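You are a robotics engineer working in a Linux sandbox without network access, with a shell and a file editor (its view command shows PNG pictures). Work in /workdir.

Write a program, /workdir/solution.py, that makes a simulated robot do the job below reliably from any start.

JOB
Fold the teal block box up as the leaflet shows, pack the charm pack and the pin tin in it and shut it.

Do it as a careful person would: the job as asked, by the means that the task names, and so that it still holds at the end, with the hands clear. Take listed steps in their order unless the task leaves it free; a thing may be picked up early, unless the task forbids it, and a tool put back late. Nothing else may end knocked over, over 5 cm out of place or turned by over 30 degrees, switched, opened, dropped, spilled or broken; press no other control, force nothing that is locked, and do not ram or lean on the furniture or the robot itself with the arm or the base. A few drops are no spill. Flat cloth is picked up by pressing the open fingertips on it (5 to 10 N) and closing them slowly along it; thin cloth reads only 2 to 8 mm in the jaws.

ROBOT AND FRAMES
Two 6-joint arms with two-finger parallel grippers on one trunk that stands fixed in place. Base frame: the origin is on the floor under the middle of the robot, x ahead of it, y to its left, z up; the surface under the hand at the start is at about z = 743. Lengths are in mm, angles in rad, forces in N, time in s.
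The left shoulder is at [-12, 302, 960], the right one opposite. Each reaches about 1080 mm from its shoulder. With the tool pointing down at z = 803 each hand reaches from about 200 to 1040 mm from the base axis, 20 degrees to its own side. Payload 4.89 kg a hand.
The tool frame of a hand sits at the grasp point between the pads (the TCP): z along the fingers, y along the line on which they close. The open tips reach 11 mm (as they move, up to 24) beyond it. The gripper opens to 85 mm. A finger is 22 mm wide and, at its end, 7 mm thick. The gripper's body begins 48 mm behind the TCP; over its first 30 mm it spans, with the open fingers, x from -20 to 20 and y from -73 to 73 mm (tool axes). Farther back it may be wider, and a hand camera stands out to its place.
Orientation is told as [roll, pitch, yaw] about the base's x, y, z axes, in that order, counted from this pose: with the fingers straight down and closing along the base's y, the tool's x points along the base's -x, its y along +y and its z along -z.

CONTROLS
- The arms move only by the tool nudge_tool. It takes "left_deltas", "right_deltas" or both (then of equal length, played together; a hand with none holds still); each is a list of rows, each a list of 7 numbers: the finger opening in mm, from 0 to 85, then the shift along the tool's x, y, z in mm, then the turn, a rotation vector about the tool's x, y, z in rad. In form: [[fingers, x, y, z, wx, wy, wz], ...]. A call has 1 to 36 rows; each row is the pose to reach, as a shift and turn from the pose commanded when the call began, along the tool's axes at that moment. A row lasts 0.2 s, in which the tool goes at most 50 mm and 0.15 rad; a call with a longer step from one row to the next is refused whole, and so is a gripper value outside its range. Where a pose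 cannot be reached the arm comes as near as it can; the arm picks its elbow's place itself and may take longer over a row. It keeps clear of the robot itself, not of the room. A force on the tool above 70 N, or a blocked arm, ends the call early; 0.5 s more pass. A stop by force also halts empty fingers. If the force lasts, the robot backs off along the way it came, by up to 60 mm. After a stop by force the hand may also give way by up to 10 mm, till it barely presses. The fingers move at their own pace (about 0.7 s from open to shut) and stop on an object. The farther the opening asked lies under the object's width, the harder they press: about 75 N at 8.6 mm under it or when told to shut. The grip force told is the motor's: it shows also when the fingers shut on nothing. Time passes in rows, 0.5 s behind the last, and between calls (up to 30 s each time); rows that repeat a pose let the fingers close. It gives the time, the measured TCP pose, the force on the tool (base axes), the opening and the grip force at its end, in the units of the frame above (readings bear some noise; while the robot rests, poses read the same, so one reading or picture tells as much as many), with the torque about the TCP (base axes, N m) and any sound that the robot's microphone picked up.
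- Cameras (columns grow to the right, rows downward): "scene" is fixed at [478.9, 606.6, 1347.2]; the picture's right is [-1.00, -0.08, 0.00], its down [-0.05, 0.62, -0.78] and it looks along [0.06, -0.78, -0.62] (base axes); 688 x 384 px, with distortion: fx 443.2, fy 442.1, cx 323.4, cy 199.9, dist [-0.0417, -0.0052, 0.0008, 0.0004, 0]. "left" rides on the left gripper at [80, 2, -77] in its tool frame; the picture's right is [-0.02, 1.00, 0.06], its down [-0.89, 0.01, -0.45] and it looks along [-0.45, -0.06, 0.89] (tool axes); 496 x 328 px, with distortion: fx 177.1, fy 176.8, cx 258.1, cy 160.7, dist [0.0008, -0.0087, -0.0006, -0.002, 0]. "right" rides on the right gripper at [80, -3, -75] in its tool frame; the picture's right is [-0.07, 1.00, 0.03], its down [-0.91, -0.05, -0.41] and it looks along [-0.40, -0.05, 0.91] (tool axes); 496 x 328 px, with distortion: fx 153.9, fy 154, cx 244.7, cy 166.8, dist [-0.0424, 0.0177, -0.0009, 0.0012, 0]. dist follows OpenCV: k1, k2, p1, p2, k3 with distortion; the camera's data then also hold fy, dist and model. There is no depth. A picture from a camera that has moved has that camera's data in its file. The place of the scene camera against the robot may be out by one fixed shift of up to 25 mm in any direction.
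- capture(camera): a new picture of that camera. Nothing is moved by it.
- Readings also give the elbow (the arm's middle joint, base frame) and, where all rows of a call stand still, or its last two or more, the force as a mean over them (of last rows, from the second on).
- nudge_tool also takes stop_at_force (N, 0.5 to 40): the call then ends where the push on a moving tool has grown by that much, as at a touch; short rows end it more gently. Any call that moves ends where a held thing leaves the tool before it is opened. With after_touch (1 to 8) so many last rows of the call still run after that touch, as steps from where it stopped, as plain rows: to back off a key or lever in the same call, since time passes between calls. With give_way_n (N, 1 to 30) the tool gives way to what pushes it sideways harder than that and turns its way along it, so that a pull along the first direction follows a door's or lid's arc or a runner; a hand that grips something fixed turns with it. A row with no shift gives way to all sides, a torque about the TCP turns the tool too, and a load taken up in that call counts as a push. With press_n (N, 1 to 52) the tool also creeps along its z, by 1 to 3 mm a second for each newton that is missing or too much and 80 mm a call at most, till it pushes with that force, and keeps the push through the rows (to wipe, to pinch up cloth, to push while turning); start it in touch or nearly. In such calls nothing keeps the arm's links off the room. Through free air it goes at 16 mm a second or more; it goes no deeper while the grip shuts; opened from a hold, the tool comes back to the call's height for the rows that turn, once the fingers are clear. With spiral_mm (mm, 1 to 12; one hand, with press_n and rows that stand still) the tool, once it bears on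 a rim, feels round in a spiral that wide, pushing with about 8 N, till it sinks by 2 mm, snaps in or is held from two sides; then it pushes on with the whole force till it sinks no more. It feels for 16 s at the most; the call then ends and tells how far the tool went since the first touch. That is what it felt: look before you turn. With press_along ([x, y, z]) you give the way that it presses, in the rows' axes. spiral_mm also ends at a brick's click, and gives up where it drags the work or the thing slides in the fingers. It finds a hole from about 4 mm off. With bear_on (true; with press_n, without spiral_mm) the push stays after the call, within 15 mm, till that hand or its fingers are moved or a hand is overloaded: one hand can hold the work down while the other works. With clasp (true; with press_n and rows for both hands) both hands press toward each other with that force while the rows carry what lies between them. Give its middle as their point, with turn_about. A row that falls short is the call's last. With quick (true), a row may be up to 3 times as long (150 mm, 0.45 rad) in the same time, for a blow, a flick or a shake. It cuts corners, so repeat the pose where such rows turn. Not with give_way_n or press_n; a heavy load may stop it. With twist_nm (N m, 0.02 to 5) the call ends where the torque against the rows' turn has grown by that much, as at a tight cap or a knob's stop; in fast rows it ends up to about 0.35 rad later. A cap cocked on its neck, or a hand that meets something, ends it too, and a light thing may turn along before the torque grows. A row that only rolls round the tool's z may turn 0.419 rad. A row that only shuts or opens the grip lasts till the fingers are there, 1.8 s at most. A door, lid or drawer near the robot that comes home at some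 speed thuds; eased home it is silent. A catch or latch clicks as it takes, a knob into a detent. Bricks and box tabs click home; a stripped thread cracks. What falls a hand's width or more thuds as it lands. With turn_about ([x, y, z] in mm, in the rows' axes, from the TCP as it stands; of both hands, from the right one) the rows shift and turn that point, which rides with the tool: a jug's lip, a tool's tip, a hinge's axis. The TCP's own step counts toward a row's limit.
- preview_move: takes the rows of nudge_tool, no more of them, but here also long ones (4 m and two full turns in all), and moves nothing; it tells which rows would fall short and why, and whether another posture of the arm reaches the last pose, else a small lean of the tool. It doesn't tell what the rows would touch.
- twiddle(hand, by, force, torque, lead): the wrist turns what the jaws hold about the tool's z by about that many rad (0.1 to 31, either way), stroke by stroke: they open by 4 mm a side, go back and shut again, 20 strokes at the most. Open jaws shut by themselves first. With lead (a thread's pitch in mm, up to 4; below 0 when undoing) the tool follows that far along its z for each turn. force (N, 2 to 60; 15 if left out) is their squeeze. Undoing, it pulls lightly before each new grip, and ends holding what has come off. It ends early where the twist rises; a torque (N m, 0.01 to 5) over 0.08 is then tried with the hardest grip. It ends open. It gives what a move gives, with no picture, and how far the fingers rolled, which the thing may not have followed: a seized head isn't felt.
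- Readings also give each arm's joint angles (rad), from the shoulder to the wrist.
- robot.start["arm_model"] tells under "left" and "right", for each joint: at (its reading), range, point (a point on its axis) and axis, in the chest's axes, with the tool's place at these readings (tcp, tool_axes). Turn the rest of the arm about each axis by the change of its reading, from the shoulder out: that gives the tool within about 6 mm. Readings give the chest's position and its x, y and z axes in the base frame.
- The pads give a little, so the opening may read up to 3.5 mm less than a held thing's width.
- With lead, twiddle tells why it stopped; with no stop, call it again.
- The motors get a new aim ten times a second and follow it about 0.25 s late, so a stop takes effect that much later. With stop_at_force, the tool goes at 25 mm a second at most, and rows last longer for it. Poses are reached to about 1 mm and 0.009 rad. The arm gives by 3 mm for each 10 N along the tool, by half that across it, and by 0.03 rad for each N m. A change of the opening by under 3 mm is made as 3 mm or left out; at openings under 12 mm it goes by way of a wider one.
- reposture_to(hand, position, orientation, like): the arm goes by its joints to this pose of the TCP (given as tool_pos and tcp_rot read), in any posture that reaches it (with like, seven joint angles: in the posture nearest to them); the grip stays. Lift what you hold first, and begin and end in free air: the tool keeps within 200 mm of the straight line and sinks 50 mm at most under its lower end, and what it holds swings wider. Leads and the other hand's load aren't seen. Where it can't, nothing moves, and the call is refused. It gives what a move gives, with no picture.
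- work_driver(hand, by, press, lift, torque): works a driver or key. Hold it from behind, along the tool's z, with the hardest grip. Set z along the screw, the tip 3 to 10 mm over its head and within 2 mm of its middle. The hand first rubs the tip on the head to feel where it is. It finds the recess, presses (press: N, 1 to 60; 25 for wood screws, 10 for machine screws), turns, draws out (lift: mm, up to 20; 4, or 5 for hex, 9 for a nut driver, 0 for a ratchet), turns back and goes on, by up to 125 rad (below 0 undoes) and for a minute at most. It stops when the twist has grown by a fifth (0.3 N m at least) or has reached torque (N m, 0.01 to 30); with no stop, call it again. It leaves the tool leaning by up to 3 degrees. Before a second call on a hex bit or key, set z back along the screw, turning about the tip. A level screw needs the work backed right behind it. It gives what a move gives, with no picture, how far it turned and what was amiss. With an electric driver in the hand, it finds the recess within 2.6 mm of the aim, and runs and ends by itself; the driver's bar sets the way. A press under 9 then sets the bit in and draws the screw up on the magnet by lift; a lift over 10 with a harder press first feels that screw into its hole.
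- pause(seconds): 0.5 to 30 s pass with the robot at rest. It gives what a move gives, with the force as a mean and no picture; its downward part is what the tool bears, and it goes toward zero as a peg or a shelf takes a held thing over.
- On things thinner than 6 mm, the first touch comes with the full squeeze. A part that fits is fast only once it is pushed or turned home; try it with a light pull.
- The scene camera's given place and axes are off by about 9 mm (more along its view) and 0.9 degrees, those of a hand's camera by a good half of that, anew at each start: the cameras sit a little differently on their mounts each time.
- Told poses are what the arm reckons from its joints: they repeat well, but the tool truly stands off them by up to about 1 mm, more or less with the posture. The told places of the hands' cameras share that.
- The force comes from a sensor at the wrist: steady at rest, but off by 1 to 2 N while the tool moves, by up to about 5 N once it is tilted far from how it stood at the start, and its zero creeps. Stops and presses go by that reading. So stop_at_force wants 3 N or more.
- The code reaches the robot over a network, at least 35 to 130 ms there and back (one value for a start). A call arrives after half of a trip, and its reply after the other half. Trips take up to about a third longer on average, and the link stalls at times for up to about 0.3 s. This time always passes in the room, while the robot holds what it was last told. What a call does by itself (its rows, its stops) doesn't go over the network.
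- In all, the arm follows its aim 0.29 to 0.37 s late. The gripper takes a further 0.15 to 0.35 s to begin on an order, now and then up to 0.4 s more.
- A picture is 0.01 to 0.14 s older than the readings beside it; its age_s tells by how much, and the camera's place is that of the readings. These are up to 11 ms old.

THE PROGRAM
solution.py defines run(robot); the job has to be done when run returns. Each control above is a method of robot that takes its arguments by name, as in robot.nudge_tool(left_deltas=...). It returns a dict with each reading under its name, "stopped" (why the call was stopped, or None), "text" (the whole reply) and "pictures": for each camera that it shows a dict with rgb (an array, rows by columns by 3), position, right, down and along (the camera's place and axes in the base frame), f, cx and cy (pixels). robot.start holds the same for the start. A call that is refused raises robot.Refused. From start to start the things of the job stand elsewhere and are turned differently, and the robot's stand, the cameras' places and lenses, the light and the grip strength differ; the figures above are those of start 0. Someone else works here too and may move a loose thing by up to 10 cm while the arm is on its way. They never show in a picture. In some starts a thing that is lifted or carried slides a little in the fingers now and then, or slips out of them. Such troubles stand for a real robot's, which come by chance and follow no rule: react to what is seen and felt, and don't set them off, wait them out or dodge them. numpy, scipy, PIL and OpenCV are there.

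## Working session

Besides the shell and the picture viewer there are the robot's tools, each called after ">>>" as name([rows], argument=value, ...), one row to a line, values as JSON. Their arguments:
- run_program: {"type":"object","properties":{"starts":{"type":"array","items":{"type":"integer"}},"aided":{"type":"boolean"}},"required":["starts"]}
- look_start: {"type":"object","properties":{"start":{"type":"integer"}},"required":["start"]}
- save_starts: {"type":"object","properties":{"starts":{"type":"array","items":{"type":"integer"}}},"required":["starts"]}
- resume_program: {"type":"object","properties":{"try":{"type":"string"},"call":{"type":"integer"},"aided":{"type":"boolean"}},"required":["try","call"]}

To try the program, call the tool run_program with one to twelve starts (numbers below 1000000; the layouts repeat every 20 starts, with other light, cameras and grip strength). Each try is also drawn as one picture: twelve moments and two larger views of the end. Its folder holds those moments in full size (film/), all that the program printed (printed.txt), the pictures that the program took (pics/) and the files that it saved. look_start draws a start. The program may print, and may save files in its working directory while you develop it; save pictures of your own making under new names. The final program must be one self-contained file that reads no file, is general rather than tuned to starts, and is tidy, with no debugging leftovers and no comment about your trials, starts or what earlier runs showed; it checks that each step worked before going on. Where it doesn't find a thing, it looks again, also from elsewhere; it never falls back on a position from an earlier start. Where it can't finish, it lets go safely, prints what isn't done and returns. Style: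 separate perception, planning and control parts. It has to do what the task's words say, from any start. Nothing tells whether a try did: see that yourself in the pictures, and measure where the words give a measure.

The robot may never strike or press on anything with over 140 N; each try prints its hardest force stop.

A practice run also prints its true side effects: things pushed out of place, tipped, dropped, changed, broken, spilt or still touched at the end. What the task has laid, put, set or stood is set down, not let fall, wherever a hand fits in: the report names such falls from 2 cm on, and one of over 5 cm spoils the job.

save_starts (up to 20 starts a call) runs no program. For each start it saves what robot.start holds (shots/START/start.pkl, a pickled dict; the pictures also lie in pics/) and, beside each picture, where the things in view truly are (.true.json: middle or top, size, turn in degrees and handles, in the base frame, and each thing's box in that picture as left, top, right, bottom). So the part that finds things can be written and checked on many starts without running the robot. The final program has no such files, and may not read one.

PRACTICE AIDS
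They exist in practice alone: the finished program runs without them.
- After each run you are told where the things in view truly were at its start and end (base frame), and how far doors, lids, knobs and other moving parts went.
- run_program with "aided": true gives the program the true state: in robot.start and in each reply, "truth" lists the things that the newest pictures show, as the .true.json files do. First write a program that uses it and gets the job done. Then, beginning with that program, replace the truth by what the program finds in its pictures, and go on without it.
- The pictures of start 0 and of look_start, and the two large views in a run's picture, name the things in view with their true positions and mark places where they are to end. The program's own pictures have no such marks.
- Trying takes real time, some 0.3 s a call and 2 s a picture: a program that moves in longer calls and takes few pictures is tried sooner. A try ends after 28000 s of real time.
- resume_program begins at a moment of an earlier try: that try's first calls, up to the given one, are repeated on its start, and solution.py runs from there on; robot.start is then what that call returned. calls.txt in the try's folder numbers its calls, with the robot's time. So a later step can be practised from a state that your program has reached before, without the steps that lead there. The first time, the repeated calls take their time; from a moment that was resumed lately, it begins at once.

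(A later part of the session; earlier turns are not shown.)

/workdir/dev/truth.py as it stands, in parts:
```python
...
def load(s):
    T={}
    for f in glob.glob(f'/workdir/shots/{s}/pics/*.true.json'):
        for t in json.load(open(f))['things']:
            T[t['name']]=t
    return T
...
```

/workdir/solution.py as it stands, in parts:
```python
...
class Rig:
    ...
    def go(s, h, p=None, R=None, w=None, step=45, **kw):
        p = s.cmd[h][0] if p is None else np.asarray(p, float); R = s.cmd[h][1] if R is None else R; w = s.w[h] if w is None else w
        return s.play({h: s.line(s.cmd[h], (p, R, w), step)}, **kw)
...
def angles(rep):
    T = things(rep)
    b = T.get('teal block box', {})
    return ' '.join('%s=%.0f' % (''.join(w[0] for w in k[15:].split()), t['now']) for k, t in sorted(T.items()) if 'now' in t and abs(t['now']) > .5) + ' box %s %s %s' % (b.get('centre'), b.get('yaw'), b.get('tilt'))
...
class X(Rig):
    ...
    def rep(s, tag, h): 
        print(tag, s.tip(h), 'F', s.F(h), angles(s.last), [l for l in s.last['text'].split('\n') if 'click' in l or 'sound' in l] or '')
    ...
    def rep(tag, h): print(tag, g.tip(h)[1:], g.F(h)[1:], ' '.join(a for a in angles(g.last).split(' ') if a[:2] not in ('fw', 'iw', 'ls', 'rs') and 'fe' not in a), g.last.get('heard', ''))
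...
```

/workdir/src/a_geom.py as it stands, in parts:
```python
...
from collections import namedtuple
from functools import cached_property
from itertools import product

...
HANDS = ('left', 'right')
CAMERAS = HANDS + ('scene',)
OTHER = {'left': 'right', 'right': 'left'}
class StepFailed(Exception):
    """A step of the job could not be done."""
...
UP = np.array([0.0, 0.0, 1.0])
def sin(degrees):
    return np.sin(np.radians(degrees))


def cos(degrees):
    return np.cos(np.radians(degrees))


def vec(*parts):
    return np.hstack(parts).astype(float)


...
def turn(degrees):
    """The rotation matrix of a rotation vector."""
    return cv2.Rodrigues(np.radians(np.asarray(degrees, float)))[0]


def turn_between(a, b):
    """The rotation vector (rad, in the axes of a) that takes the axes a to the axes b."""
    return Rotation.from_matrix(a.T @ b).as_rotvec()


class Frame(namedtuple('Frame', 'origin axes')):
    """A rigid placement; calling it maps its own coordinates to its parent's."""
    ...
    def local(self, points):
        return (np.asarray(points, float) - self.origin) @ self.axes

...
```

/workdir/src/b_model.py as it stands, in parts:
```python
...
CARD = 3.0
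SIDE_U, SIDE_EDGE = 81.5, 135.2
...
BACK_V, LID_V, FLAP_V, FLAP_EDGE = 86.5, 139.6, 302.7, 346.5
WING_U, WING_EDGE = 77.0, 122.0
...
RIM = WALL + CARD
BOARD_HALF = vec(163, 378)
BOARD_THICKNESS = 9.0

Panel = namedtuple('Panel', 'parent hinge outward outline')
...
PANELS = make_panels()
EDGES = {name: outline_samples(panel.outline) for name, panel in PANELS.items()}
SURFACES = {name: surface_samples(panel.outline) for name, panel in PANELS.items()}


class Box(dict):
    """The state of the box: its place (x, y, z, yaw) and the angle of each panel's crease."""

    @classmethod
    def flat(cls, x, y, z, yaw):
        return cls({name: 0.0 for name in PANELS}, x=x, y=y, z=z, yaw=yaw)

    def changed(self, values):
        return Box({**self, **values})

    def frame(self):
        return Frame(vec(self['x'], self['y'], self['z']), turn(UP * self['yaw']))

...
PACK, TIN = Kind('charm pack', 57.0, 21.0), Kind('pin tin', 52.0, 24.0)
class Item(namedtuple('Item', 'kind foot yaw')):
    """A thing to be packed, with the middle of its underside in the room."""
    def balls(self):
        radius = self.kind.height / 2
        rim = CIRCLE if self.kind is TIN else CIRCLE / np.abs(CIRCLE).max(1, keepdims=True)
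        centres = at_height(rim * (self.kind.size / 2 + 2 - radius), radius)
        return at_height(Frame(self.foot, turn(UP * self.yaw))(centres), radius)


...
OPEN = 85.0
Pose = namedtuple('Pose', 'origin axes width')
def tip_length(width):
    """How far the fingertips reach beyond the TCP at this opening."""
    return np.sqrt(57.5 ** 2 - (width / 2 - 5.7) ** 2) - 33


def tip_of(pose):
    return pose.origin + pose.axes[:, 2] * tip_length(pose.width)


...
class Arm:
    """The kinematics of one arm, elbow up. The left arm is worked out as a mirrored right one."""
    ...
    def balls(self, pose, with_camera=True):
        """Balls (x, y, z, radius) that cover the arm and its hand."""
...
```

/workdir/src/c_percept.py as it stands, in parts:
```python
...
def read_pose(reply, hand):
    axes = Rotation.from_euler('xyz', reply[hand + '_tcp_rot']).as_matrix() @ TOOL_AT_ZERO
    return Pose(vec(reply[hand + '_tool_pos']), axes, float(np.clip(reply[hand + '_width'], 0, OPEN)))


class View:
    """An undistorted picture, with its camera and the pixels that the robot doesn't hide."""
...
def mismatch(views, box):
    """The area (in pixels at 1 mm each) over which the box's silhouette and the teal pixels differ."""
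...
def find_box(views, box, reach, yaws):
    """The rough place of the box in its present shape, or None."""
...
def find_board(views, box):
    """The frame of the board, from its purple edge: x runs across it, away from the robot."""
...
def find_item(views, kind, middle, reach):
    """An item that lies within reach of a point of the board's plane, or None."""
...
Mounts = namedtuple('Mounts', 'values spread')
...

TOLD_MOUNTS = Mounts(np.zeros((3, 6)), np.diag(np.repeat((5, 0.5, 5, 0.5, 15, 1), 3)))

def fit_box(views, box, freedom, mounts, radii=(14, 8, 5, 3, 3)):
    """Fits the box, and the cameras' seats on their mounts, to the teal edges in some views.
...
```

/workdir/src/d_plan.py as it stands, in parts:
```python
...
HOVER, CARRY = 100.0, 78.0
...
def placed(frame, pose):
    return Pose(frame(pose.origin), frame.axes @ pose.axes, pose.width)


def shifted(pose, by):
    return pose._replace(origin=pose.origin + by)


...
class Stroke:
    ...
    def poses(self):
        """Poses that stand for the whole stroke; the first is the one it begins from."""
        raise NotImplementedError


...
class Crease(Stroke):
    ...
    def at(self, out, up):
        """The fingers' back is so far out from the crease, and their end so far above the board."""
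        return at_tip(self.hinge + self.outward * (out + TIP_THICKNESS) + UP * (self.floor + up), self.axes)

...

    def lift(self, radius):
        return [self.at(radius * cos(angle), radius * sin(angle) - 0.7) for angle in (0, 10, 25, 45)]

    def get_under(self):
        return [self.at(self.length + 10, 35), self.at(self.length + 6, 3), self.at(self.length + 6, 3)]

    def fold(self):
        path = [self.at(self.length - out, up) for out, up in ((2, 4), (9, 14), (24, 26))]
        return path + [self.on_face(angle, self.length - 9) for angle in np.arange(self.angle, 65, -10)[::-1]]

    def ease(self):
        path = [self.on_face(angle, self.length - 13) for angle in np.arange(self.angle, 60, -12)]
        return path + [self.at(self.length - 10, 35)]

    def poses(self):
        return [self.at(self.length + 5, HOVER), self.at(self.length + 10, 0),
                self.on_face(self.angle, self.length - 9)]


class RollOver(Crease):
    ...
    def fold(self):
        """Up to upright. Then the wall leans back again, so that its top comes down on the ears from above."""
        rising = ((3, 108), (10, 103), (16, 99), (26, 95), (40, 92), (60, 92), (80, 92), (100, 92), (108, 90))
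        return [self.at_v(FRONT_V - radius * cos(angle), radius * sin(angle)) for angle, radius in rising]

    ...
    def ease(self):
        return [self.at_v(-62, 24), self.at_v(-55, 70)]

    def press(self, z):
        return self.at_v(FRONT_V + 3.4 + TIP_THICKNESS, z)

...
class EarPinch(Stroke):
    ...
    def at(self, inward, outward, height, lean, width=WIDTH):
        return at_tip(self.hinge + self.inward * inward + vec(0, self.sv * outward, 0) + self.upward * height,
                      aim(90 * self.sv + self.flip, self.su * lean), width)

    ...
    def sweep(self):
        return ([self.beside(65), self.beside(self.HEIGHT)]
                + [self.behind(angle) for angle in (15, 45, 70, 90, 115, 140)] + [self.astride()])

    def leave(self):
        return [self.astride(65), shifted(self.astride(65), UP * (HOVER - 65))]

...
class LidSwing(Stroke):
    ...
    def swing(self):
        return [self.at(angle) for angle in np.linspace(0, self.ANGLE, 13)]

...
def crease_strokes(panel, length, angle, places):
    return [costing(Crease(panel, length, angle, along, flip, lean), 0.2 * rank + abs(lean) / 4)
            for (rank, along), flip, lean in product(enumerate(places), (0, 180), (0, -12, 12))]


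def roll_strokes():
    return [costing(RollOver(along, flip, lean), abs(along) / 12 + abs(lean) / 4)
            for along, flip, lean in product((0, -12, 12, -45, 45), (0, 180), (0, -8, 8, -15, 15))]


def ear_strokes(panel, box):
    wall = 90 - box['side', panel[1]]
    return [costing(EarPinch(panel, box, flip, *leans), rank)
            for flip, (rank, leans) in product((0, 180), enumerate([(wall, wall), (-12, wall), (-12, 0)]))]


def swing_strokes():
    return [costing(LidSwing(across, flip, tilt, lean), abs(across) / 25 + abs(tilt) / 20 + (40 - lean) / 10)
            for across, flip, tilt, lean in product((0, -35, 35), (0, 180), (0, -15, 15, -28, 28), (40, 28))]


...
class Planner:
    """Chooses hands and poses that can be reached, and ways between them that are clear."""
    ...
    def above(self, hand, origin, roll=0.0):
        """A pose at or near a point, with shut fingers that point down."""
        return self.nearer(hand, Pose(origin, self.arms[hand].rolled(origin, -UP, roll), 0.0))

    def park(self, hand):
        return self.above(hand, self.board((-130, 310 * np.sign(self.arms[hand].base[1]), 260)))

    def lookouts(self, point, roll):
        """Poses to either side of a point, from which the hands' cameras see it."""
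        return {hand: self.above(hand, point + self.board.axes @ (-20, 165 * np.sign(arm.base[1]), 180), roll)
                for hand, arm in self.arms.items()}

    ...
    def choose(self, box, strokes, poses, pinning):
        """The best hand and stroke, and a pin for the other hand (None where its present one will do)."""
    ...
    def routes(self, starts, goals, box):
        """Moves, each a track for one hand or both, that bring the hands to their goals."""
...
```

```bash
cd /workdir && cat > src/e_control.py <<'E'
# ---------------------------------------------------------------------------------- control

class Rig:
    """Moves the arms, and reads their senses and the cameras."""

    ROWS, ROW_TURN = 36, 0.14

    def __init__(self, robot):
        self.robot, self.reply = robot, robot.start
        self.arms = {hand: Arm(robot.start, hand) for hand in HANDS}
        self.aims = {hand: self.pose(hand) for hand in HANDS}
        self.mounts = TOLD_MOUNTS
        self.sounds = ''

    def pose(self, hand):
        return read_pose(self.reply, hand)

    def force(self, hand):
        return vec(self.reply[hand + '_force'])

    def views(self, pictures=None):
        pictures = pictures or {name: self.robot.capture(camera=name)['pictures'][name] for name in CAMERAS}
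        return [View(name, picture, self.mounts.values[CAMERAS.index(name)],
                     np.vstack([self.arms[hand].balls(self.pose(hand), hand != name) for hand in HANDS]))
                for name, picture in pictures.items()]

    def resync(self, hand):
        """Takes the measured pose for the commanded one, as after a stop or once a hand is free."""
        self.aims[hand] = self.pose(hand)._replace(width=self.aims[hand].width)

    def row(self, hand, pose):
        start = self.aims[hand]
        return vec(pose.width, (pose.origin - start.origin) @ start.axes, turn_between(start.axes, pose.axes)).tolist()

    def play(self, tracks, **options):
        """Plays tracks of equal length, a pose to a row. Gives why they were stopped, or None."""
        for first in range(0, min(map(len, tracks.values())), self.ROWS):
            parts = {hand: track[first:first + self.ROWS] for hand, track in tracks.items()}
            rows = {hand + '_deltas': [self.row(hand, pose) for pose in part] for hand, part in parts.items()}
            try:
                self.reply = self.robot.nudge_tool(**rows, **options)
            except self.robot.Refused as refusal:
                raise StepFailed(f'a move was refused: {refusal}')
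            self.sounds += self.reply.get('heard') or ''
            self.aims.update({hand: part[-1] for hand, part in parts.items()})
            if self.reply['stopped']:
                for hand in parts:
                    self.resync(hand)
                return self.reply['stopped']
        return None

    def lines(self, hand, poses, step):
        """A track of straight lines through the poses, at most step to a row."""
        track = [self.aims[hand]]
        for goal in poses:
            start = track[-1]
            shift, twist = goal.origin - start.origin, turn_between(start.axes, goal.axes)
            count = int(max(np.linalg.norm(shift) / step, np.linalg.norm(twist) / self.ROW_TURN)) + 1
            track += [Pose(start.origin + share * shift, start.axes @ turn(np.degrees(share * twist)), goal.width)
                      for share in np.arange(1, count + 1) / count]
        return track[1:]

    def run_tracks(self, tracks):
        stopped = self.play(tracks)
        if stopped:
            raise StepFailed(stopped)

    def move(self, hand, poses, step=40.0):
        self.run_tracks({hand: self.lines(hand, poses, step)})

    def feel(self, hand, poses, force, step=5.0):
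        """Moves slowly till the push on the hand has grown by force. Gives whether it has."""
        return bool(self.play({hand: self.lines(hand, poses, step)}, stop_at_force=force))

    def press_down(self, hand, force, **options):
        down = (-UP @ self.aims[hand].axes).tolist()
        self.play({hand: [self.aims[hand]] * 4}, press_n=force, press_along=down, **options)
        self.resync(hand)

    def rise(self, hand, by):
        self.move(hand, [shifted(self.aims[hand], UP * by)] * 2)
        self.resync(hand)

    def set_width(self, hand, width):
        """Opens or shuts the fingers; card that gives way between them may cut a call short."""
        for _ in range(3):
            if not self.play({hand: [self.aims[hand]._replace(width=width)]}):
                break

    def grip_lightly(self, hand, size):
        """Shuts the fingers in small steps till they press on a thing of about this size."""
        for width in np.arange(size + 7, size - 18, -3.05):
            self.set_width(hand, width)
            if self.is_gripping(hand):
                return True
        return False

    def is_gripping(self, hand):
        return self.reply[hand + '_grip_force'] > 8 and self.reply[hand + '_width'] > 1.5


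E
cat > src/f_job.py <<'E'
# ---------------------------------------------------------------------------------- the job

BENCH = vec(600, 0, 750)
TRIES = 3


class Job:
    """The steps of the job, with what is known of the box as they go."""

    def __init__(self, robot):
        self.rig = Rig(robot)
        self.box = Box.flat(*BENCH, 0)
        self.planner = Planner(self.rig.arms, Frame(BENCH, np.eye(3)))
        self.pinning = None

    def steps(self):
        sides = ((-1, 'left'), (1, 'right'))
        yield 'find the blank', self.survey
        for su, side in sides:
            yield f'fold up the {side} side', partial(self.fold_side, su)
        for (sv, end), (su, side) in product(((1, 'back'), (-1, 'front')), sides):
            yield f'fold in the {side} {end} ear', partial(self.fold_ear, ('ear', su, sv))
        yield 'roll the front wall over and lock it', self.roll_front_wall
        yield 'fold up the back wall', self.fold_back_wall
        for su, side in sides:
            yield f'fold the {side} wing of the lid', partial(self.fold_wing, su)
        yield 'fold the flap of the lid', partial(self.fold_flap, 100, 55)
        yield 'pack the first of the two items', self.pack_next
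        yield 'pack the second item', self.pack_next
        yield 'shut the box', self.shut

    # ------------------------------------------------------------------ looking

    def survey(self):
        """Finds the blank, the board and its height, and how the cameras sit on their mounts."""
        views = self.rig.views()
        box = find_box(views, Box.flat(*BENCH, 0), 550, range(0, 360, 3))
        if box is None:
            self.travel(self.planner.lookouts(BENCH + 120 * UP, 0))
            raise StepFailed('the blank is not seen')
        self.box = fit_box(views, box, dict(x=20, y=20, z=10, yaw=5), TOLD_MOUNTS, WIDE_RADII).box
        self.planner.board = find_board(views, self.box)
        views = []
        for roll in (-1.5, 1.5):
            self.travel(self.planner.lookouts(self.box.frame()((0, 70, 0)), roll))
            views += self.rig.views()
        fit = fit_box(views, self.box, dict(x=10, y=10, z=8, yaw=3), TOLD_MOUNTS, WIDE_RADII)
        if fit.match < 0.8:
            raise StepFailed('the pictures of the blank do not agree')
        self.box = fit.box
        self.box = fit.box.changed({'z': self.feel_bottom() - CARD})
        self.box, self.rig.mounts, _ = fit_box(views, self.box, dict(x=5, y=5, yaw=2), TOLD_MOUNTS, WIDE_RADII)
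        self.planner.board = find_board(views, self.box)
        for kind in (PACK, TIN):
            self.look_for(kind, views, self.planner.board.origin, BOARD_REACH)

    def feel_bottom(self):
        """The height of the card in the middle of the bottom."""
        middle = self.box.frame()((0, 0, CARD + tip_length(0)))
        hand = min(HANDS, key=lambda hand: np.linalg.norm(self.rig.arms[hand].base - middle))
        hover = self.planner.above(hand, middle + UP * HOVER, 0.5)
        self.travel({hand: hover, OTHER[hand]: self.planner.park(OTHER[hand])})
        self.rig.move(hand, [shifted(hover, UP * (12 - HOVER))] * 2, step=25)
        touched = self.rig.feel(hand, [shifted(hover, UP * (-12 - HOVER))], 3, step=1.5)
        height = tip_of(self.rig.aims[hand])[2]
        self.rig.rise(hand, HOVER)
        if not touched:
            raise StepFailed('the blank is not felt')
        return height

    def observe(self, panel=None, angles=()):
        """Updates the box from new pictures. One panel may be at any of some angles."""
        views = self.rig.views()
        fit = track_box(views, self.box, self.rig.mounts, panel, angles)
        if fit.match < 0.45:
            raise StepFailed('the box does not look as it should')
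        self.box = fit.box
        return views

    def look_for(self, kind, views, middle, reach):
        item = find_item(views, kind, middle, reach)
        if item:
            self.planner.items[kind] = item
        return item

    # ------------------------------------------------------------------ moving about the box

    def in_room(self, poses):
        return [placed(self.box.frame(), pose) for pose in poses]

    def move(self, hand, poses, step=40.0):
        self.rig.move(hand, self.in_room(poses), step)

    def feel(self, hand, poses, force, step=5.0):
        return self.rig.feel(hand, self.in_room(poses), force, step)

    def tip(self, hand):
        return self.box.frame().local(tip_of(self.rig.pose(hand)))

    def force(self, hand):
        return self.rig.force(hand) @ self.box.frame().axes

    def travel(self, goals):
        for tracks in self.planner.routes(self.rig.aims, goals, self.box):
            self.rig.run_tracks({hand: track + track[-1:] for hand, track in tracks.items()})

    def unpin(self):
        hand, self.pinning = self.pinning, None
        if hand:
            self.rig.rise(hand, HOVER + 8)

    def get_ready(self, strokes, shape=None):
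        """Brings one hand over the start of the best stroke and pins the card with the other."""
        for _ in range(TRIES):
            before = self.box.frame()
            _, hand, stroke, pin = self.planner.choose(self.box.changed(shape or {}), strokes, self.rig.aims, self.pinning)
            goals = {hand: placed(before, stroke.poses()[0])}
            if pin is None:
                self.travel(goals)
                return hand, stroke
            self.unpin()
            self.travel({**goals, OTHER[hand]: placed(before, shifted(pin, UP * HOVER))})
            self.observe()
            if np.linalg.norm(self.box.frame().origin - before.origin) < 15:
                self.pin(OTHER[hand], pin)
                self.box = self.box.changed(shape or {})
                return hand, stroke
        raise StepFailed('the box keeps moving')

    def pin(self, hand, pose):
        free = self.force(hand)
        self.move(hand, [shifted(pose, UP * 3)], step=22)
        self.rig.press_down(hand, 32, bear_on=True)
        self.pinning = hand
        if (self.force(hand) - free)[2] < 15:
            raise StepFailed('the card is not pinned')

    def withdraw(self):
        """Takes both hands up off the box."""
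        self.pinning = None
        for hand in HANDS:
            if self.rig.is_gripping(hand):
                self.rig.set_width(hand, min(OPEN, self.rig.pose(hand).width + 20))
            self.rig.rise(hand, max(10, HOVER + 10 - self.tip(hand)[2]))

    # ------------------------------------------------------------------ folding

    def lift_edge(self, hand, stroke):
        """Presses the fingers' back against a flat panel's edge and drags it up, so that it stays ajar."""
        for depth_off_board in (-2.0, 0.8, -4.0):
            self.move(hand, [stroke.at(stroke.length + 6, 4)] * 2, step=25)
            free = self.force(hand)
            on_board = self.feel(hand, [stroke.at(stroke.length + 6, -3)], 3, step=1)
            height = self.tip(hand)[2] - stroke.floor if on_board else depth_off_board
            radius, push = stroke.length + 0.5, 0.0
            while push < 10 and radius > stroke.length - 14:
                radius -= min(3.5, (13 - push) * 0.45)
                self.move(hand, [stroke.at(stroke.length + 5, height - 0.7)] * (radius > stroke.length - 3.5)
                          + stroke.lift(radius, height)[:1], step=4)
                push = (self.force(hand) - free) @ stroke.outward
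            self.move(hand, stroke.lift(radius, height)[1:])
            push = (self.force(hand) - free) @ stroke.outward
            self.move(hand, [stroke.at(stroke.length + 10, 35)])
            if push > 3:
                return
        raise StepFailed('the edge of the card does not come up')

    def crease(self, strokes, expected, shape=None):
        """Folds a panel over and lets it spring back. Gives the angle at which it rests."""
        hand, stroke = self.get_ready(strokes, shape)
        if self.box[stroke.panel] < 20:
            self.lift_edge(hand, stroke)
        self.move(hand, stroke.get_under(), step=25)
        self.move(hand, stroke.fold(), step=12)
        self.move(hand, stroke.ease() + stroke.poses()[:1] * 2)
        self.box = self.box.changed(expected)
        self.observe(stroke.panel, range(0, 101, 10))
        return self.box[stroke.panel]

    def fold_side(self, su):
        strokes = crease_strokes(('side', su), SIDE_EDGE - SIDE_U, 168, (-42, 42, -65, 65))
        if self.crease(strokes, {('side', su): 82, ('ear', su, 1): -26, ('ear', su, -1): -26}) < 68:
            raise StepFailed('the side does not stand up')

    def fold_wing(self, su):
        strokes = crease_strokes(('wing', su), WING_EDGE - WING_U, 185, (255, 215))
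        if self.crease(strokes, {('wing', su): 92}, LID_DOWN) < 80:
            raise StepFailed('the wing does not stand up')

    def fold_flap(self, angle, rest):
        strokes = crease_strokes('flap', FLAP_EDGE - FLAP_V, angle, (0, -35, 35))
        if self.crease(strokes, {'flap': rest}, LID_DOWN) < rest - 18:
            raise StepFailed('the flap does not stand up')

    def fold_ear(self, panel):
        hand, stroke = self.get_ready(ear_strokes(panel, self.box))
        self.move(hand, stroke.sweep(), step=25)
        self.rig.set_width(hand, stroke.GAP)
        self.rig.set_width(hand, stroke.WIDTH)
        self.move(hand, stroke.leave() + stroke.leave()[-1:])
        self.box = self.box.changed({panel: 90})
        self.observe(panel, range(-40, 91, 10))
        if self.box[panel] < 60:
            raise StepFailed('the ear still stands out')

    def roll_front_wall(self):
        hand, stroke = self.get_ready(roll_strokes())
        if self.box['front'] < 20:
            self.lift_edge(hand, stroke)
        self.move(hand, stroke.get_under(), step=25)
        self.move(hand, stroke.fold(), step=14)
        self.rig.sounds = ''
        self.move(hand, stroke.roll(), step=8)
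        self.move(hand, stroke.ease() + [stroke.press(RIM + 18), stroke.press(RIM + 5)], step=20)
        self.rig.press_down(hand, 28)
        self.rig.rise(hand, HOVER - RIM + 10)
        self.box = self.box.changed(TRAY)
        self.observe()

    def fold_back_wall(self):
        """Swings the back wall up by the lid's flap, and lays the lid down again for its wings."""
        if self.box['flap'] < 20:
            self.fold_flap(72, 38)
        hand, stroke = self.get_ready(swing_strokes())
        self.move(hand, [stroke.at(0, stroke.WIDTH, 40), stroke.at(0, stroke.WIDTH)], step=20)
        self.rig.set_width(hand, 0.0)
        if not self.rig.is_gripping(hand):
            raise StepFailed('the flap is not between the fingers')
        self.move(hand, stroke.swing(), step=30)
        self.move(hand, stroke.swing()[::-1], step=30)
        self.rig.set_width(hand, stroke.WIDTH)
        self.move(hand, [shifted(stroke.hover(), UP * 40)] * 2, step=20)
        self.box = self.box.changed({'back': 5})
        self.observe('back', range(0, 50, 6))

    def pack_next(self):
        raise StepFailed('todo')

    def shut(self):
        raise StepFailed('todo')


def attempt(job, step):
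    """Does a step, anew if need be. Gives why it failed, or None."""
    for _ in range(TRIES):
        try:
            return step()
        except StepFailed as failure:
            reason = failure
        with suppress(StepFailed):
            job.withdraw()
    return reason


def run(robot):
    job = Job(robot)
    steps = list(job.steps())
    for index, (name, step) in enumerate(steps):
        reason = attempt(job, step)
        if reason:
            print(f'Could not {name}: {reason}.')
            print('Not done: ' + '; '.join(name for name, _ in steps[index:]) + '.')
            return
    print('The box is folded, packed and shut.')
E
python3 - <<'E'
p='/workdir/src/a_geom.py'; s=open(p).read()
s=s.replace("from functools import cached_property\n","from contextlib import suppress\nfrom functools import cached_property, partial\n"); open(p,'w').write(s)
p='/workdir/src/d_plan.py'; s=open(p).read()
s=s.replace('''    def lift(self, radius):
        return [self.at(radius * cos(angle), radius * sin(angle) - 0.7) for''','''    def lift(self, radius, height):
        return [self.at(radius * cos(angle), radius * sin(angle) + height - 0.7) for''')
open(p,'w').write(s)
p='/workdir/src/b_model.py'; s=open(p).read()
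s=s.replace("BOARD_THICKNESS = 9.0\n","BOARD_REACH = 480.0\n")
s=s.replace('''class Box(dict):''','''TRAY = {'front': 90, 'top': 87, 'inner': 93, ('side', -1): 89, ('side', 1): 89}
LID_DOWN = {'back': 0, 'lid': 0}


class Box(dict):''').replace("for name, panel in PANELS.items()}\n\n\nTRAY","for name, panel in PANELS.items()}\n\nTRAY")
open(p,'w').write(s)
p='/workdir/src/c_percept.py'; s=open(p).read()
s=s.replace("TOLD_MOUNTS =","WIDE_RADII = (25, 18, 12, 8, 5, 3, 3)\nTOLD_MOUNTS =")
s+='''def track_box(views, box, mounts, panel, angles):
    """Fits a box that is about as expected, but may have been moved or have a panel at another angle."""
    def fitted(box, *radii):
        folded = {name: 6.0 for name in PANELS if box[name]}
        return fit_box(views, box, {'x': 6.0, 'y': 6.0, 'yaw': 2.5, **folded}, mounts, *radii)

    fit = fitted(box)
    if fit.match < 0.7:
        found = find_box(views, box, 160, box['yaw'] + np.arange(-60, 61, 3)) or box
        fit = max(fit, fitted(found, WIDE_RADII), key=lambda fit: fit.match)
    if panel:
        rival = min((fit.box.changed({panel: angle}) for angle in angles), key=partial(mismatch, views))
        if mismatch(views, rival) < mismatch(views, fit.box) - 400:
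            fit = fitted(rival)
    return fit


'''
open(p,'w').write(s)
E
cat > dev/dbg.py <<'E'


# ======== development wrapper
import pickle, base64, time as _time, traceback
np.set_printoptions(suppress=True, precision=1, linewidth=200)
_NAMES = {'front': 'front wall', 'top': 'wall top', 'inner': 'inner wall', 'back': 'back wall', 'lid': 'lid', 'flap': 'lid flap'}
for _su, _s in ((-1, 'left'), (1, 'right')):
    _NAMES['side', _su] = _s + ' side'; _NAMES['wing', _su] = _s + ' lid wing'
    _NAMES['ear', _su, 1] = _s + ' back ear'; _NAMES['ear', _su, -1] = _s + ' front ear'
_LOG = []
def log(*a): _LOG.append(' '.join(str(x) for x in a))
def _things(rep):
    t = rep.get('truth') or []
    if isinstance(t, dict):
        return {x['name']: x for v in t.values() for x in (v['things'] if isinstance(v, dict) else v if isinstance(v, list) else [])}
    return {x['name']: x for x in t}
def _short(n): return ''.join(w[0] for w in n.split())
def _angles(T): return {k: T['teal block box ' + n]['now'] for k, n in _NAMES.items() if 'now' in T.get('teal block box ' + n, {})}
def _true_place(T):
    piv = {'back wall': (0, 86.5), 'front wall': (0, -86.5), 'left side': (-81.5, 0), 'right side': (81.5, 0)}
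    A = [(0, 0)]; b = T['teal block box']; B = [b['centre'][:2]]
    for n, uv in piv.items():
        if 'teal block box ' + n in T: A.append(uv); B.append(T['teal block box ' + n]['pivot'][:2])
    A = np.array(A, float); B = np.array(B); a = A - A.mean(0); c = B - B.mean(0)
    th = np.degrees(np.arctan2((a[:, 0] * c[:, 1] - a[:, 1] * c[:, 0]).sum(), (a * c).sum()))
    return vec(B.mean(0) - turn(UP * th)[:2, :2] @ A.mean(0), b['foot_top_z'][0]), th
class Spy:
    def __init__(s, robot, first):
        s.r = robot; s.start = robot.start; s.Refused = robot.Refused; s.n = first; s.T = _things(robot.start); s.job = None; s.prev = {}
    def capture(s, **k):
        s.n += 1; r = s.r.capture(**k); s.T = _things(r) or s.T; return r
    def pause(s, **k):
        s.n += 1; return s.r.pause(**k)
    def nudge_tool(s, **k):
        s.n += 1; r = s.r.nudge_tool(**k); s.T = _things(r); j = s.job; fr = j.box.frame(); o = []
        for h in HANDS:
            if h + '_deltas' in k:
                row = k[h + '_deltas'][-1]; a = j.rig.aims[h]; p = read_pose(r, h)
                o += [h[0] + str(len(k[h + '_deltas'])), fr.local(tip_of(p)), 'lag%.1f' % np.linalg.norm(a.origin + a.axes @ row[1:4] - p.origin), 'F', vec(r[h + '_force']) @ fr.axes] + (['w%.1f/%.0f g%.0f' % (p.width, row[0], r[h + '_grip_force'])] if p.width > 1 else [])
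        A = _angles(s.T); ch = ['%s=%.0f' % (_short(_NAMES[n]), a) for n, a in A.items() if abs(a - s.prev.get(n, 0)) > 1.5]
        s.prev.update({n: a for n, a in A.items() if abs(a - s.prev.get(n, 0)) > 1.5}); tilt = s.T.get('teal block box', {}).get('tilt') or 0
        log('  ', s.n, 't%.0f' % r['time_s'], *o, *ch, 'tilt%s' % tilt if tilt > 1 else '', r.get('heard') or '', (r['stopped'] or '')[:90])
        return r
def _report(job, tag):
    T = job.rig.robot.T; b = job.box; o = [tag]
    if 'teal block box' in T:
        p, th = _true_place(T); o += ['err', -b.frame().local(p), '%.1f' % ((b['yaw'] - th + 180) % 360 - 180)]
    else: o += [b.frame().origin, '%.1f' % b['yaw']]
    A = _angles(T)
    o += ['%s %.0f%s' % (_short(n), b[k], '/%.0f' % A[k] if k in A else '') for k, n in _NAMES.items() if (abs(b[k] - A[k]) > 3 if k in A else b[k] and not A)]
    for k, it in job.planner.items.items():
        if k.name in T and 'item' in tag: o += [k.name[:3], it.foot[:2] - T[k.name]['centre'][:2]]
    log(*o)
_track = track_box
def track_box(views, box, *a, **k):
    t = _time.process_time(); f = _track(views, box, *a, **k); log('   match %.2f cpu %.1f' % (f.match, _time.process_time() - t)); return f
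_observe = Job.observe
def _obs(self, *a, **k):
    _SEEN.append((self.rig.robot.n, dict(self.box), a, {x: y for x, y in self.rig.reply.items() if x not in ('pictures', 'truth', 'text')}, tuple(self.rig.mounts)))
    try: return _observe(self, *a, **k)
    finally: _report(self, '   OBS %d' % self.rig.robot.n); _TRUE[self.rig.robot.n] = self.rig.robot.T
Job.observe = _obs; _SEEN = []; _TRUE = {}
def _dump(j):
    return dict(box=dict(j.box), board=tuple(j.planner.board), items=[(k.name, it.foot, it.yaw) for k, it in j.planner.items.items()], pinning=j.pinning, mounts=tuple(j.rig.mounts), aims={h: tuple(p) for h, p in j.rig.aims.items()},
                start={k: j.rig.robot.start[k] for k in ('arm_model', 'chest position')})
def run(robot):
    st = pickle.loads(base64.b64decode(RESUME)) if RESUME else None
    spy = Spy(robot, st['call'] if st else 0)
    if st: spy.start = {**st['start'], **robot.start}
    job = spy.job = Job(spy); states = {}
    if st:
        job.box = Box(st['box']); job.planner.board = Frame(*st['board']); job.pinning = st['pinning']; job.rig.mounts = Mounts(*st['mounts']); job.rig.aims = {h: Pose(*p) for h, p in st['aims'].items()}
        for n, f, y in st['items']: k = PACK if n == PACK.name else TIN; job.planner.items[k] = Item(k, f, y)
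    done = []; t0 = _time.time()
    try:
        for i, (name, step) in enumerate(job.steps()):
            if st and i < st['step']: continue
            if i > LAST: break
            if i and CHECKPOINTS:
                job.rig.reply = spy.pause(seconds=0.5); states[i] = dict(_dump(job), call=spy.n, step=i)
            log('STEP', i, name, 'call', spy.n)
            def logged(step=step):
                try: return step()
                except StepFailed as e: log('FAILED', e); print('step', i, 'failed:', str(e)[:100]); raise
            reason = attempt(job, logged); _report(job, 'END item' if i == 0 else 'END')
            if reason: print('GAVE UP', name); break
        else: print('ALL DONE')
    except Exception: print(traceback.format_exc()[-900:])
    finally:
        print('t=%.0f calls=%d real=%.0f' % (job.rig.reply['time_s'], spy.n, _time.time() - t0))
        open('log.txt', 'w').write('\n'.join(_LOG) + '\n'); pickle.dump(dict(states=states, seen=_SEEN, true=_TRUE, start=_dump(job)['start']), open('states.pkl', 'wb'))
E
cat > dev/build.py <<'E'
"""build.py [final] [last=N] [from=runs_folder:step] [extra=file] [nocp]"""
import sys, glob, pickle, base64
o=dict(a.split('=') if '=' in a else (a,1) for a in sys.argv[1:])
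s=''.join(open(f).read() for f in sorted(glob.glob('/workdir/src/*.py')))
if 'final' not in o:
    res=None
    if 'from' in o:
        t,k=o['from'].split(':'); t=glob.glob(f'/workdir/runs/{t}*')[0]; st=pickle.load(open(t+'/states.pkl','rb'))['states'][int(k)]
        res=base64.b64encode(pickle.dumps(st)); print('resume',t.split('/')[-1],'call',st['call'])
    s+=open('/workdir/dev/dbg.py').read()+f"RESUME={res!r}\nLAST={o.get('last',99)}\nCHECKPOINTS={'nocp' not in o}\n"
    if 'extra' in o: s+=open('/workdir/dev/'+o['extra']).read()
compile(s,'solution.py','exec'); open('/workdir/solution.py','w').write(s)
E
python3 dev/build.py last=6
```

```text
(no output)
```

>>> run_program(starts=[2], aided=true)

```text
start 2: the program ran to its end; ended at 36 s after 25 calls; force stops 0; side effects: kit board is still touched; kit is still touched; kit left side is still touched; picture: runs/034_start2/film.png
truly, at the start (base frame, mm): teal block box middle [627.0, 39.0, 746.0], turned 6.0 degrees; charm pack middle [602.0, -243.0, 754.0], turned -57.0 degrees; teal block box inside top [627.0, 41.0, 748.0], turned 6.0 degrees; pin tin middle [761.0, -264.0, 756.0], turned 27.0 degrees; teal block box left back ear middle [507.0, 139.0, 746.0], turned to 0.0 degrees (shut 90.0, open 0.0); teal block box back wall middle [614.0, 152.0, 746.0], turned to -0.0 degrees (shut 90.0, open 0.0); teal block box left side middle [520.0, 27.0, 746.0], turned to -0.0 degrees (shut 90.0, open 0.0); teal block box left lid wing middle [505.0, 252.0, 746.0], turned to 0.0 degrees (shut 90.0, open 0.0); teal block box lid middle [602.0, 259.0, 746.0], turned to 0.0 degrees (shut 90.0, open 0.0); purple-edged project board middle [629.0, 41.0, 740.0], turned -85.0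 degrees; teal block box right back ear middle [722.0, 163.0, 746.0], turned to 0.0 degrees (shut 90.0, open 0.0); teal block box right lid wing middle [699.0, 274.0, 746.0], turned to 0.0 degrees (shut 90.0, open 0.0); teal block box right side middle [735.0, 52.0, 746.0], turned to -0.0 degrees (shut 90.0, open 0.0); teal block box left front ear middle [532.0, -84.0, 746.0], turned to -0.0 degrees (shut 90.0, open 0.0); teal block box lid flap middle [591.0, 362.0, 746.0], turned to 0.0 degrees (shut 90.0, open 0.0); teal block box front wall middle [640.0, -73.0, 746.0], turned to -0.0 degrees (shut 90.0, open 0.0)
truly, at the end (base frame, mm): teal block box middle [627.0, 39.0, 746.0], turned 6.0 degrees; charm pack middle [602.0, -243.0, 754.0], turned -57.0 degrees; teal block box inside top [627.0, 41.0, 748.0], turned 6.0 degrees; pin tin middle [761.0, -264.0, 756.0], turned 27.0 degrees; purple-edged project board middle [629.0, 41.0, 740.0], turned -85.0 degrees; teal block box left front ear middle [533.0, -84.0, 746.0], turned to 0.0 degrees (shut 90.0, open 0.0); teal block box back wall middle [615.0, 152.0, 746.0], turned to 0.0 degrees (shut 90.0, open 0.0); teal block box left side middle [520.0, 27.0, 746.0], turned to 0.0 degrees (shut 90.0, open 0.0); teal block box right side middle [735.0, 51.0, 746.0], turned to 0.0 degrees (shut 90.0, open 0.0); teal block box right back ear middle [722.0, 163.0, 746.0], turned to 0.0 degrees (shut 90.0, open 0.0); teal block box left back ear middle [508.0, 139.0, 746.0], turned to 0.0 degrees (shut 90.0, open 0.0); teal block box front wall middle [640.0, -73.0, 746.0], turned to -0.0 degrees (shut 90.0, open 0.0); teal block box wall top middle [643.0, -103.0, 746.0], turned to -0.0 degrees (shut 90.0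, open 0.0); teal block box lid middle [603.0, 259.0, 746.0], turned to -0.0 degrees (shut 90.0, open 0.0); teal block box inner wall middle [647.0, -132.0, 746.0], turned to -0.0 degrees (shut 90.0, open 0.0); teal block box right front ear middle [747.0, -60.0, 746.0], turned to -0.0 degrees (shut 90.0, open 0.0)
truly, parts that move: teal block box left back ear turns from 90 (shut) to 0 (open) degrees: 0 at the start, 0 to 0 on the way, 0 at the end; teal block box back wall turns from 90 (shut) to 0 (open) degrees: -0 at the start, -0 to -0 on the way, 0 at the end; teal block box left side turns from 90 (shut) to 0 (open) degrees: -0 at the start, -0 to -0 on the way, 0 at the end; teal block box left lid wing turns from 90 (shut) to 0 (open) degrees: 0 at the start, 0 to 0 on the way, 0 at the end; teal block box lid turns from 90 (shut) to 0 (open) degrees: 0 at the start, 0 to 0 on the way, -0 at the end; teal block box right back ear turns from 90 (shut) to 0 (open) degrees: 0 at the start, 0 to 0 on the way, 0 at the end; teal block box right lid wing turns from 90 (shut) to 0 (open) degrees: 0 at the start, 0 to 0 on the way, 0 at the end; teal block box right side turns from 90 (shut) to 0 (open) degrees: -0 at the start, -0 to -0 on the way, 0 at the end
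ne 1587, in run
    reason = attempt(job, logged); _report(job, 'END item' if i == 0 else 'END')
  File "solution.py", line 1485, in attempt
    return step()
  File "solution.py", line 1585, in logged
    try: return step()
                ~~~~^^
  File "solution.py", line 1420, in fold_side
    if self.crease(strokes, {('side', su): 82, ('ear', su, 1): -26, ('ear', su, -1): -26}) < 68:
       ~~~~~~~~~~~^^^^^^^^^^^^^^^^^^^^^^^^^^^^^^^^^^^^^^^^^^^^^^^^^^^^^^^^^^^^^^^^^^^^^^^^
  File "solution.py", line 1410, in crease
    self.lift_edge(hand, stroke)
    ~~~~~~~~~~~~~~^^^^^^^^^^^^^^
  File "solution.py", line 1396, in lift_edge
    self.move(hand, [stroke.at(stroke.length + 5, height - 0.7)] * (radius > stroke.length - 3.5)
                    ~~~~~~~~~~~~~~~~~~~~~~~~~~~~~~~~~~~~~~~~~~~~~^~~~~~~~~~~~~~~~~~~~~~~~~~~~~~~~
TypeError: can't multiply sequence by non-int of type 'numpy.bool'

t=36 calls=25 real=52
```

```bash
cd /workdir && python3 - <<'E'
p='/workdir/src/f_job.py'; s=open(p).read()
s=s.replace('''            on_board = self.feel(hand, [stroke.at(stroke.length + 6, -3)], 3, step=1)
            height = self.tip(hand)[2] - stroke.floor if on_board else depth_off_board
''','''            if self.feel(hand, [stroke.at(stroke.length + 6, -3)], 3, step=1):
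                height = self.tip(hand)[2] - stroke.floor
            else:
                self.move(hand, [stroke.at(stroke.length + 6, height)])
''').replace("for depth_off_board in (-2.0, 0.8, -4.0):","for height in HEIGHTS_OFF_BOARD:").replace('''[stroke.at(stroke.length + 5, height - 0.7)] * (radius > stroke.length - 3.5)
                          + stroke.lift''','stroke.lift').replace("TRIES = 3\n","TRIES = 3\nHEIGHTS_OFF_BOARD = (-2.0, 0.8, -4.0)    # for the fingers' end, where the card overhangs the board\n")
open(p,'w').write(s)
E
cat runs/034_start2/log.txt; python3 dev/build.py last=6
```

```text
STEP 0 find the blank call 0
   4 t5 l16 [-13.8 235.5 155.6] lag0.5 F [-0.1  0.1 -0.2] r16 [-26.8 -93.7 155.6] lag1.2 F [ 0.1  0.1 -0.6]   
   8 t11 l25 [-14.3 235.2 155.9] lag0.4 F [ 0.5  0.6 -0.9] r25 [-26.1 -93.9 155.5] lag0.5 F [-0.1  0.2 -0.4]   
   12 t15 l16 [ -0.3  -0.6 102.7] lag0.8 F [ 0.3  0.6 -0.1] r16 [-137.9 -303.3  238.3] lag0.5 F [-0.1  0.6 -0.5]   
   13 t17 l5 [-0.2 -0.1 15.4] lag0.4 F [0.4 0.9 0.6]   
   14 t19 l17 [0.  0.  4.8] lag13.8 F [0.5 0.2 1.1]   stopped in row 10 (left hand): the force on the tool changed by as much as was asked; the 
   15 t21 l4 [ -0.4  -0.  104.5] lag0.5 F [ 0.3  0.5 -0.9]   
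END item err [-0.5 -0.2 -1. ] -0.3
STEP 1 fold up the left side call 16
   17 t27 l14 [ -0.3  45.  107.1] lag0.9 F [ 0.5 -0.2 -0.2] r14 [-146.2  -64.6  100.6] lag0.8 F [-0.3 -0.2 -0.4]   
   match 1.00 cpu 0.2
   OBS 20 err [ 0.8 -0.  -1. ] -0.2
   21 t29 l5 [ 0.1 44.7  9.5] lag0.4 F [1.5 0.5 0.3]   
   22 t31 l4 [ 0.  44.8  4.1] lag5.2 F [-5.8  3.  29.4]   
   23 t32 r5 [-148.2  -64.2    4.7] lag1.5 F [ 0.2  0.2 -0.6]   
   24 t34 r8 [-148.4  -64.4    0.2] lag3.5 F [ 0.   0.4 -0.7]   stopped in row 8 (right hand): the force on the tool changed by as much as was asked; the 
   25 t36 r4 [-140.4  -65.2    0. ] lag2.2 F [-7.8 -0.4  3.5]   
```

>>> run_program(starts=[2], aided=true)

```text
start 2: the program ran to its end; ended at 153 s after 110 calls; force stops 0; side effects: kit is still touched; picture: runs/035_start2/film.png
truly, at the start (base frame, mm): teal block box middle [627.0, 39.0, 746.0], turned 6.0 degrees; charm pack middle [602.0, -243.0, 754.0], turned -57.0 degrees; teal block box inside top [627.0, 41.0, 748.0], turned 6.0 degrees; pin tin middle [761.0, -264.0, 756.0], turned 27.0 degrees; teal block box left back ear middle [507.0, 139.0, 746.0], turned to 0.0 degrees (shut 90.0, open 0.0); teal block box back wall middle [614.0, 152.0, 746.0], turned to -0.0 degrees (shut 90.0, open 0.0); teal block box left side middle [520.0, 27.0, 746.0], turned to -0.0 degrees (shut 90.0, open 0.0); teal block box left lid wing middle [505.0, 252.0, 746.0], turned to 0.0 degrees (shut 90.0, open 0.0); teal block box lid middle [602.0, 259.0, 746.0], turned to 0.0 degrees (shut 90.0, open 0.0); purple-edged project board middle [629.0, 41.0, 740.0], turned -85.0 degrees; teal block box right back ear middle [722.0, 163.0, 746.0], turned to 0.0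 degrees (shut 90.0, open 0.0); teal block box right lid wing middle [699.0, 274.0, 746.0], turned to 0.0 degrees (shut 90.0, open 0.0); teal block box right side middle [735.0, 52.0, 746.0], turned to -0.0 degrees (shut 90.0, open 0.0); teal block box left front ear middle [532.0, -84.0, 746.0], turned to -0.0 degrees (shut 90.0, open 0.0); teal block box lid flap middle [591.0, 362.0, 746.0], turned to 0.0 degrees (shut 90.0, open 0.0); teal block box front wall middle [640.0, -73.0, 746.0], turned to -0.0 degrees (shut 90.0, open 0.0)
truly, at the end (base frame, mm): teal block box middle [633.0, 40.0, 746.0], turned 7.0 degrees; teal block box inside top [633.0, 41.0, 748.0], turned 7.0 degrees; purple-edged project board middle [630.0, 41.0, 740.0], turned -85.0 degrees; teal block box right back ear middle [688.0, 126.0, 782.0], turned to 97.4 degrees (shut 90.0, open 0.0); teal block box left back ear middle [562.0, 116.0, 780.0], turned to 88.6 degrees (shut 90.0, open 0.0); teal block box back wall middle [620.0, 152.0, 746.0], turned to 0.2 degrees (shut 90.0, open 0.0); teal block box right front ear middle [707.0, -36.0, 782.0], turned to 88.0 degrees (shut 90.0, open 0.0); teal block box left side middle [544.0, 29.0, 771.0], turned to 71.6 degrees (shut 90.0, open 0.0); teal block box right side middle [724.0, 50.0, 771.0], turned to 67.9 degrees (shut 90.0, open 0.0); teal block box left front ear middle [581.0, -51.0, 781.0], turned to 88.9 degrees (shut 90.0, open 0.0); teal block box front wall middle [646.0, -73.0, 746.0], turned to 0.0 degrees (shut 90.0, open 0.0); teal block box wall top middle [650.0, -102.0, 746.0], turned to 0.0 degrees (shut 90.0, open 0.0); teal block box lid middle [607.0, 260.0, 746.0], turned to -0.2 degrees (shut 90.0, open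 0.0); teal block box inner wall middle [653.0, -132.0, 746.0], turned to -0.0 degrees (shut 90.0, open 0.0); block box leaflet middle [921.0, 97.0, 868.0], turned -86.0 degrees; teal block box left lid wing middle [510.0, 252.0, 746.0], turned to -0.0 degrees (shut 90.0, open 0.0)
truly, parts that move: teal block box left back ear turns from 90 (shut) to 0 (open) degrees: 0 at the start, -35.8 to 167.1 on the way, 88.6 at the end; teal block box back wall turns from 90 (shut) to 0 (open) degrees: -0 at the start, -0 to 0.3 on the way, 0.2 at the end; teal block box left side turns from 90 (shut) to 0 (open) degrees: -0 at the start, -0 to 150.1 on the way, 71.6 at the end; teal block box left lid wing turns from 90 (shut) to 0 (open) degrees: 0 at the start, 0 to 0 on the way, -0 at the end; teal block box lid turns from 90 (shut) to 0 (open) degrees: 0 at the start, -0.3 to 0 on the way, -0.2 at the end; teal block box right back ear turns from 90 (shut) to 0 (open) degrees: 0 at the start, -26.9 to 167.3 on the way, 97.4 at the end; teal block box right lid wing turns from 90 (shut) to 0 (open) degrees: 0 at the start, 0 to 0 on the way, -0 at the end; teal block box right side turns from 90 (shut) to 0 (open) degrees: -0 at the start, -0 to 147.3 on the way, 67.9 at the end
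t=153 calls=110 real=268
```

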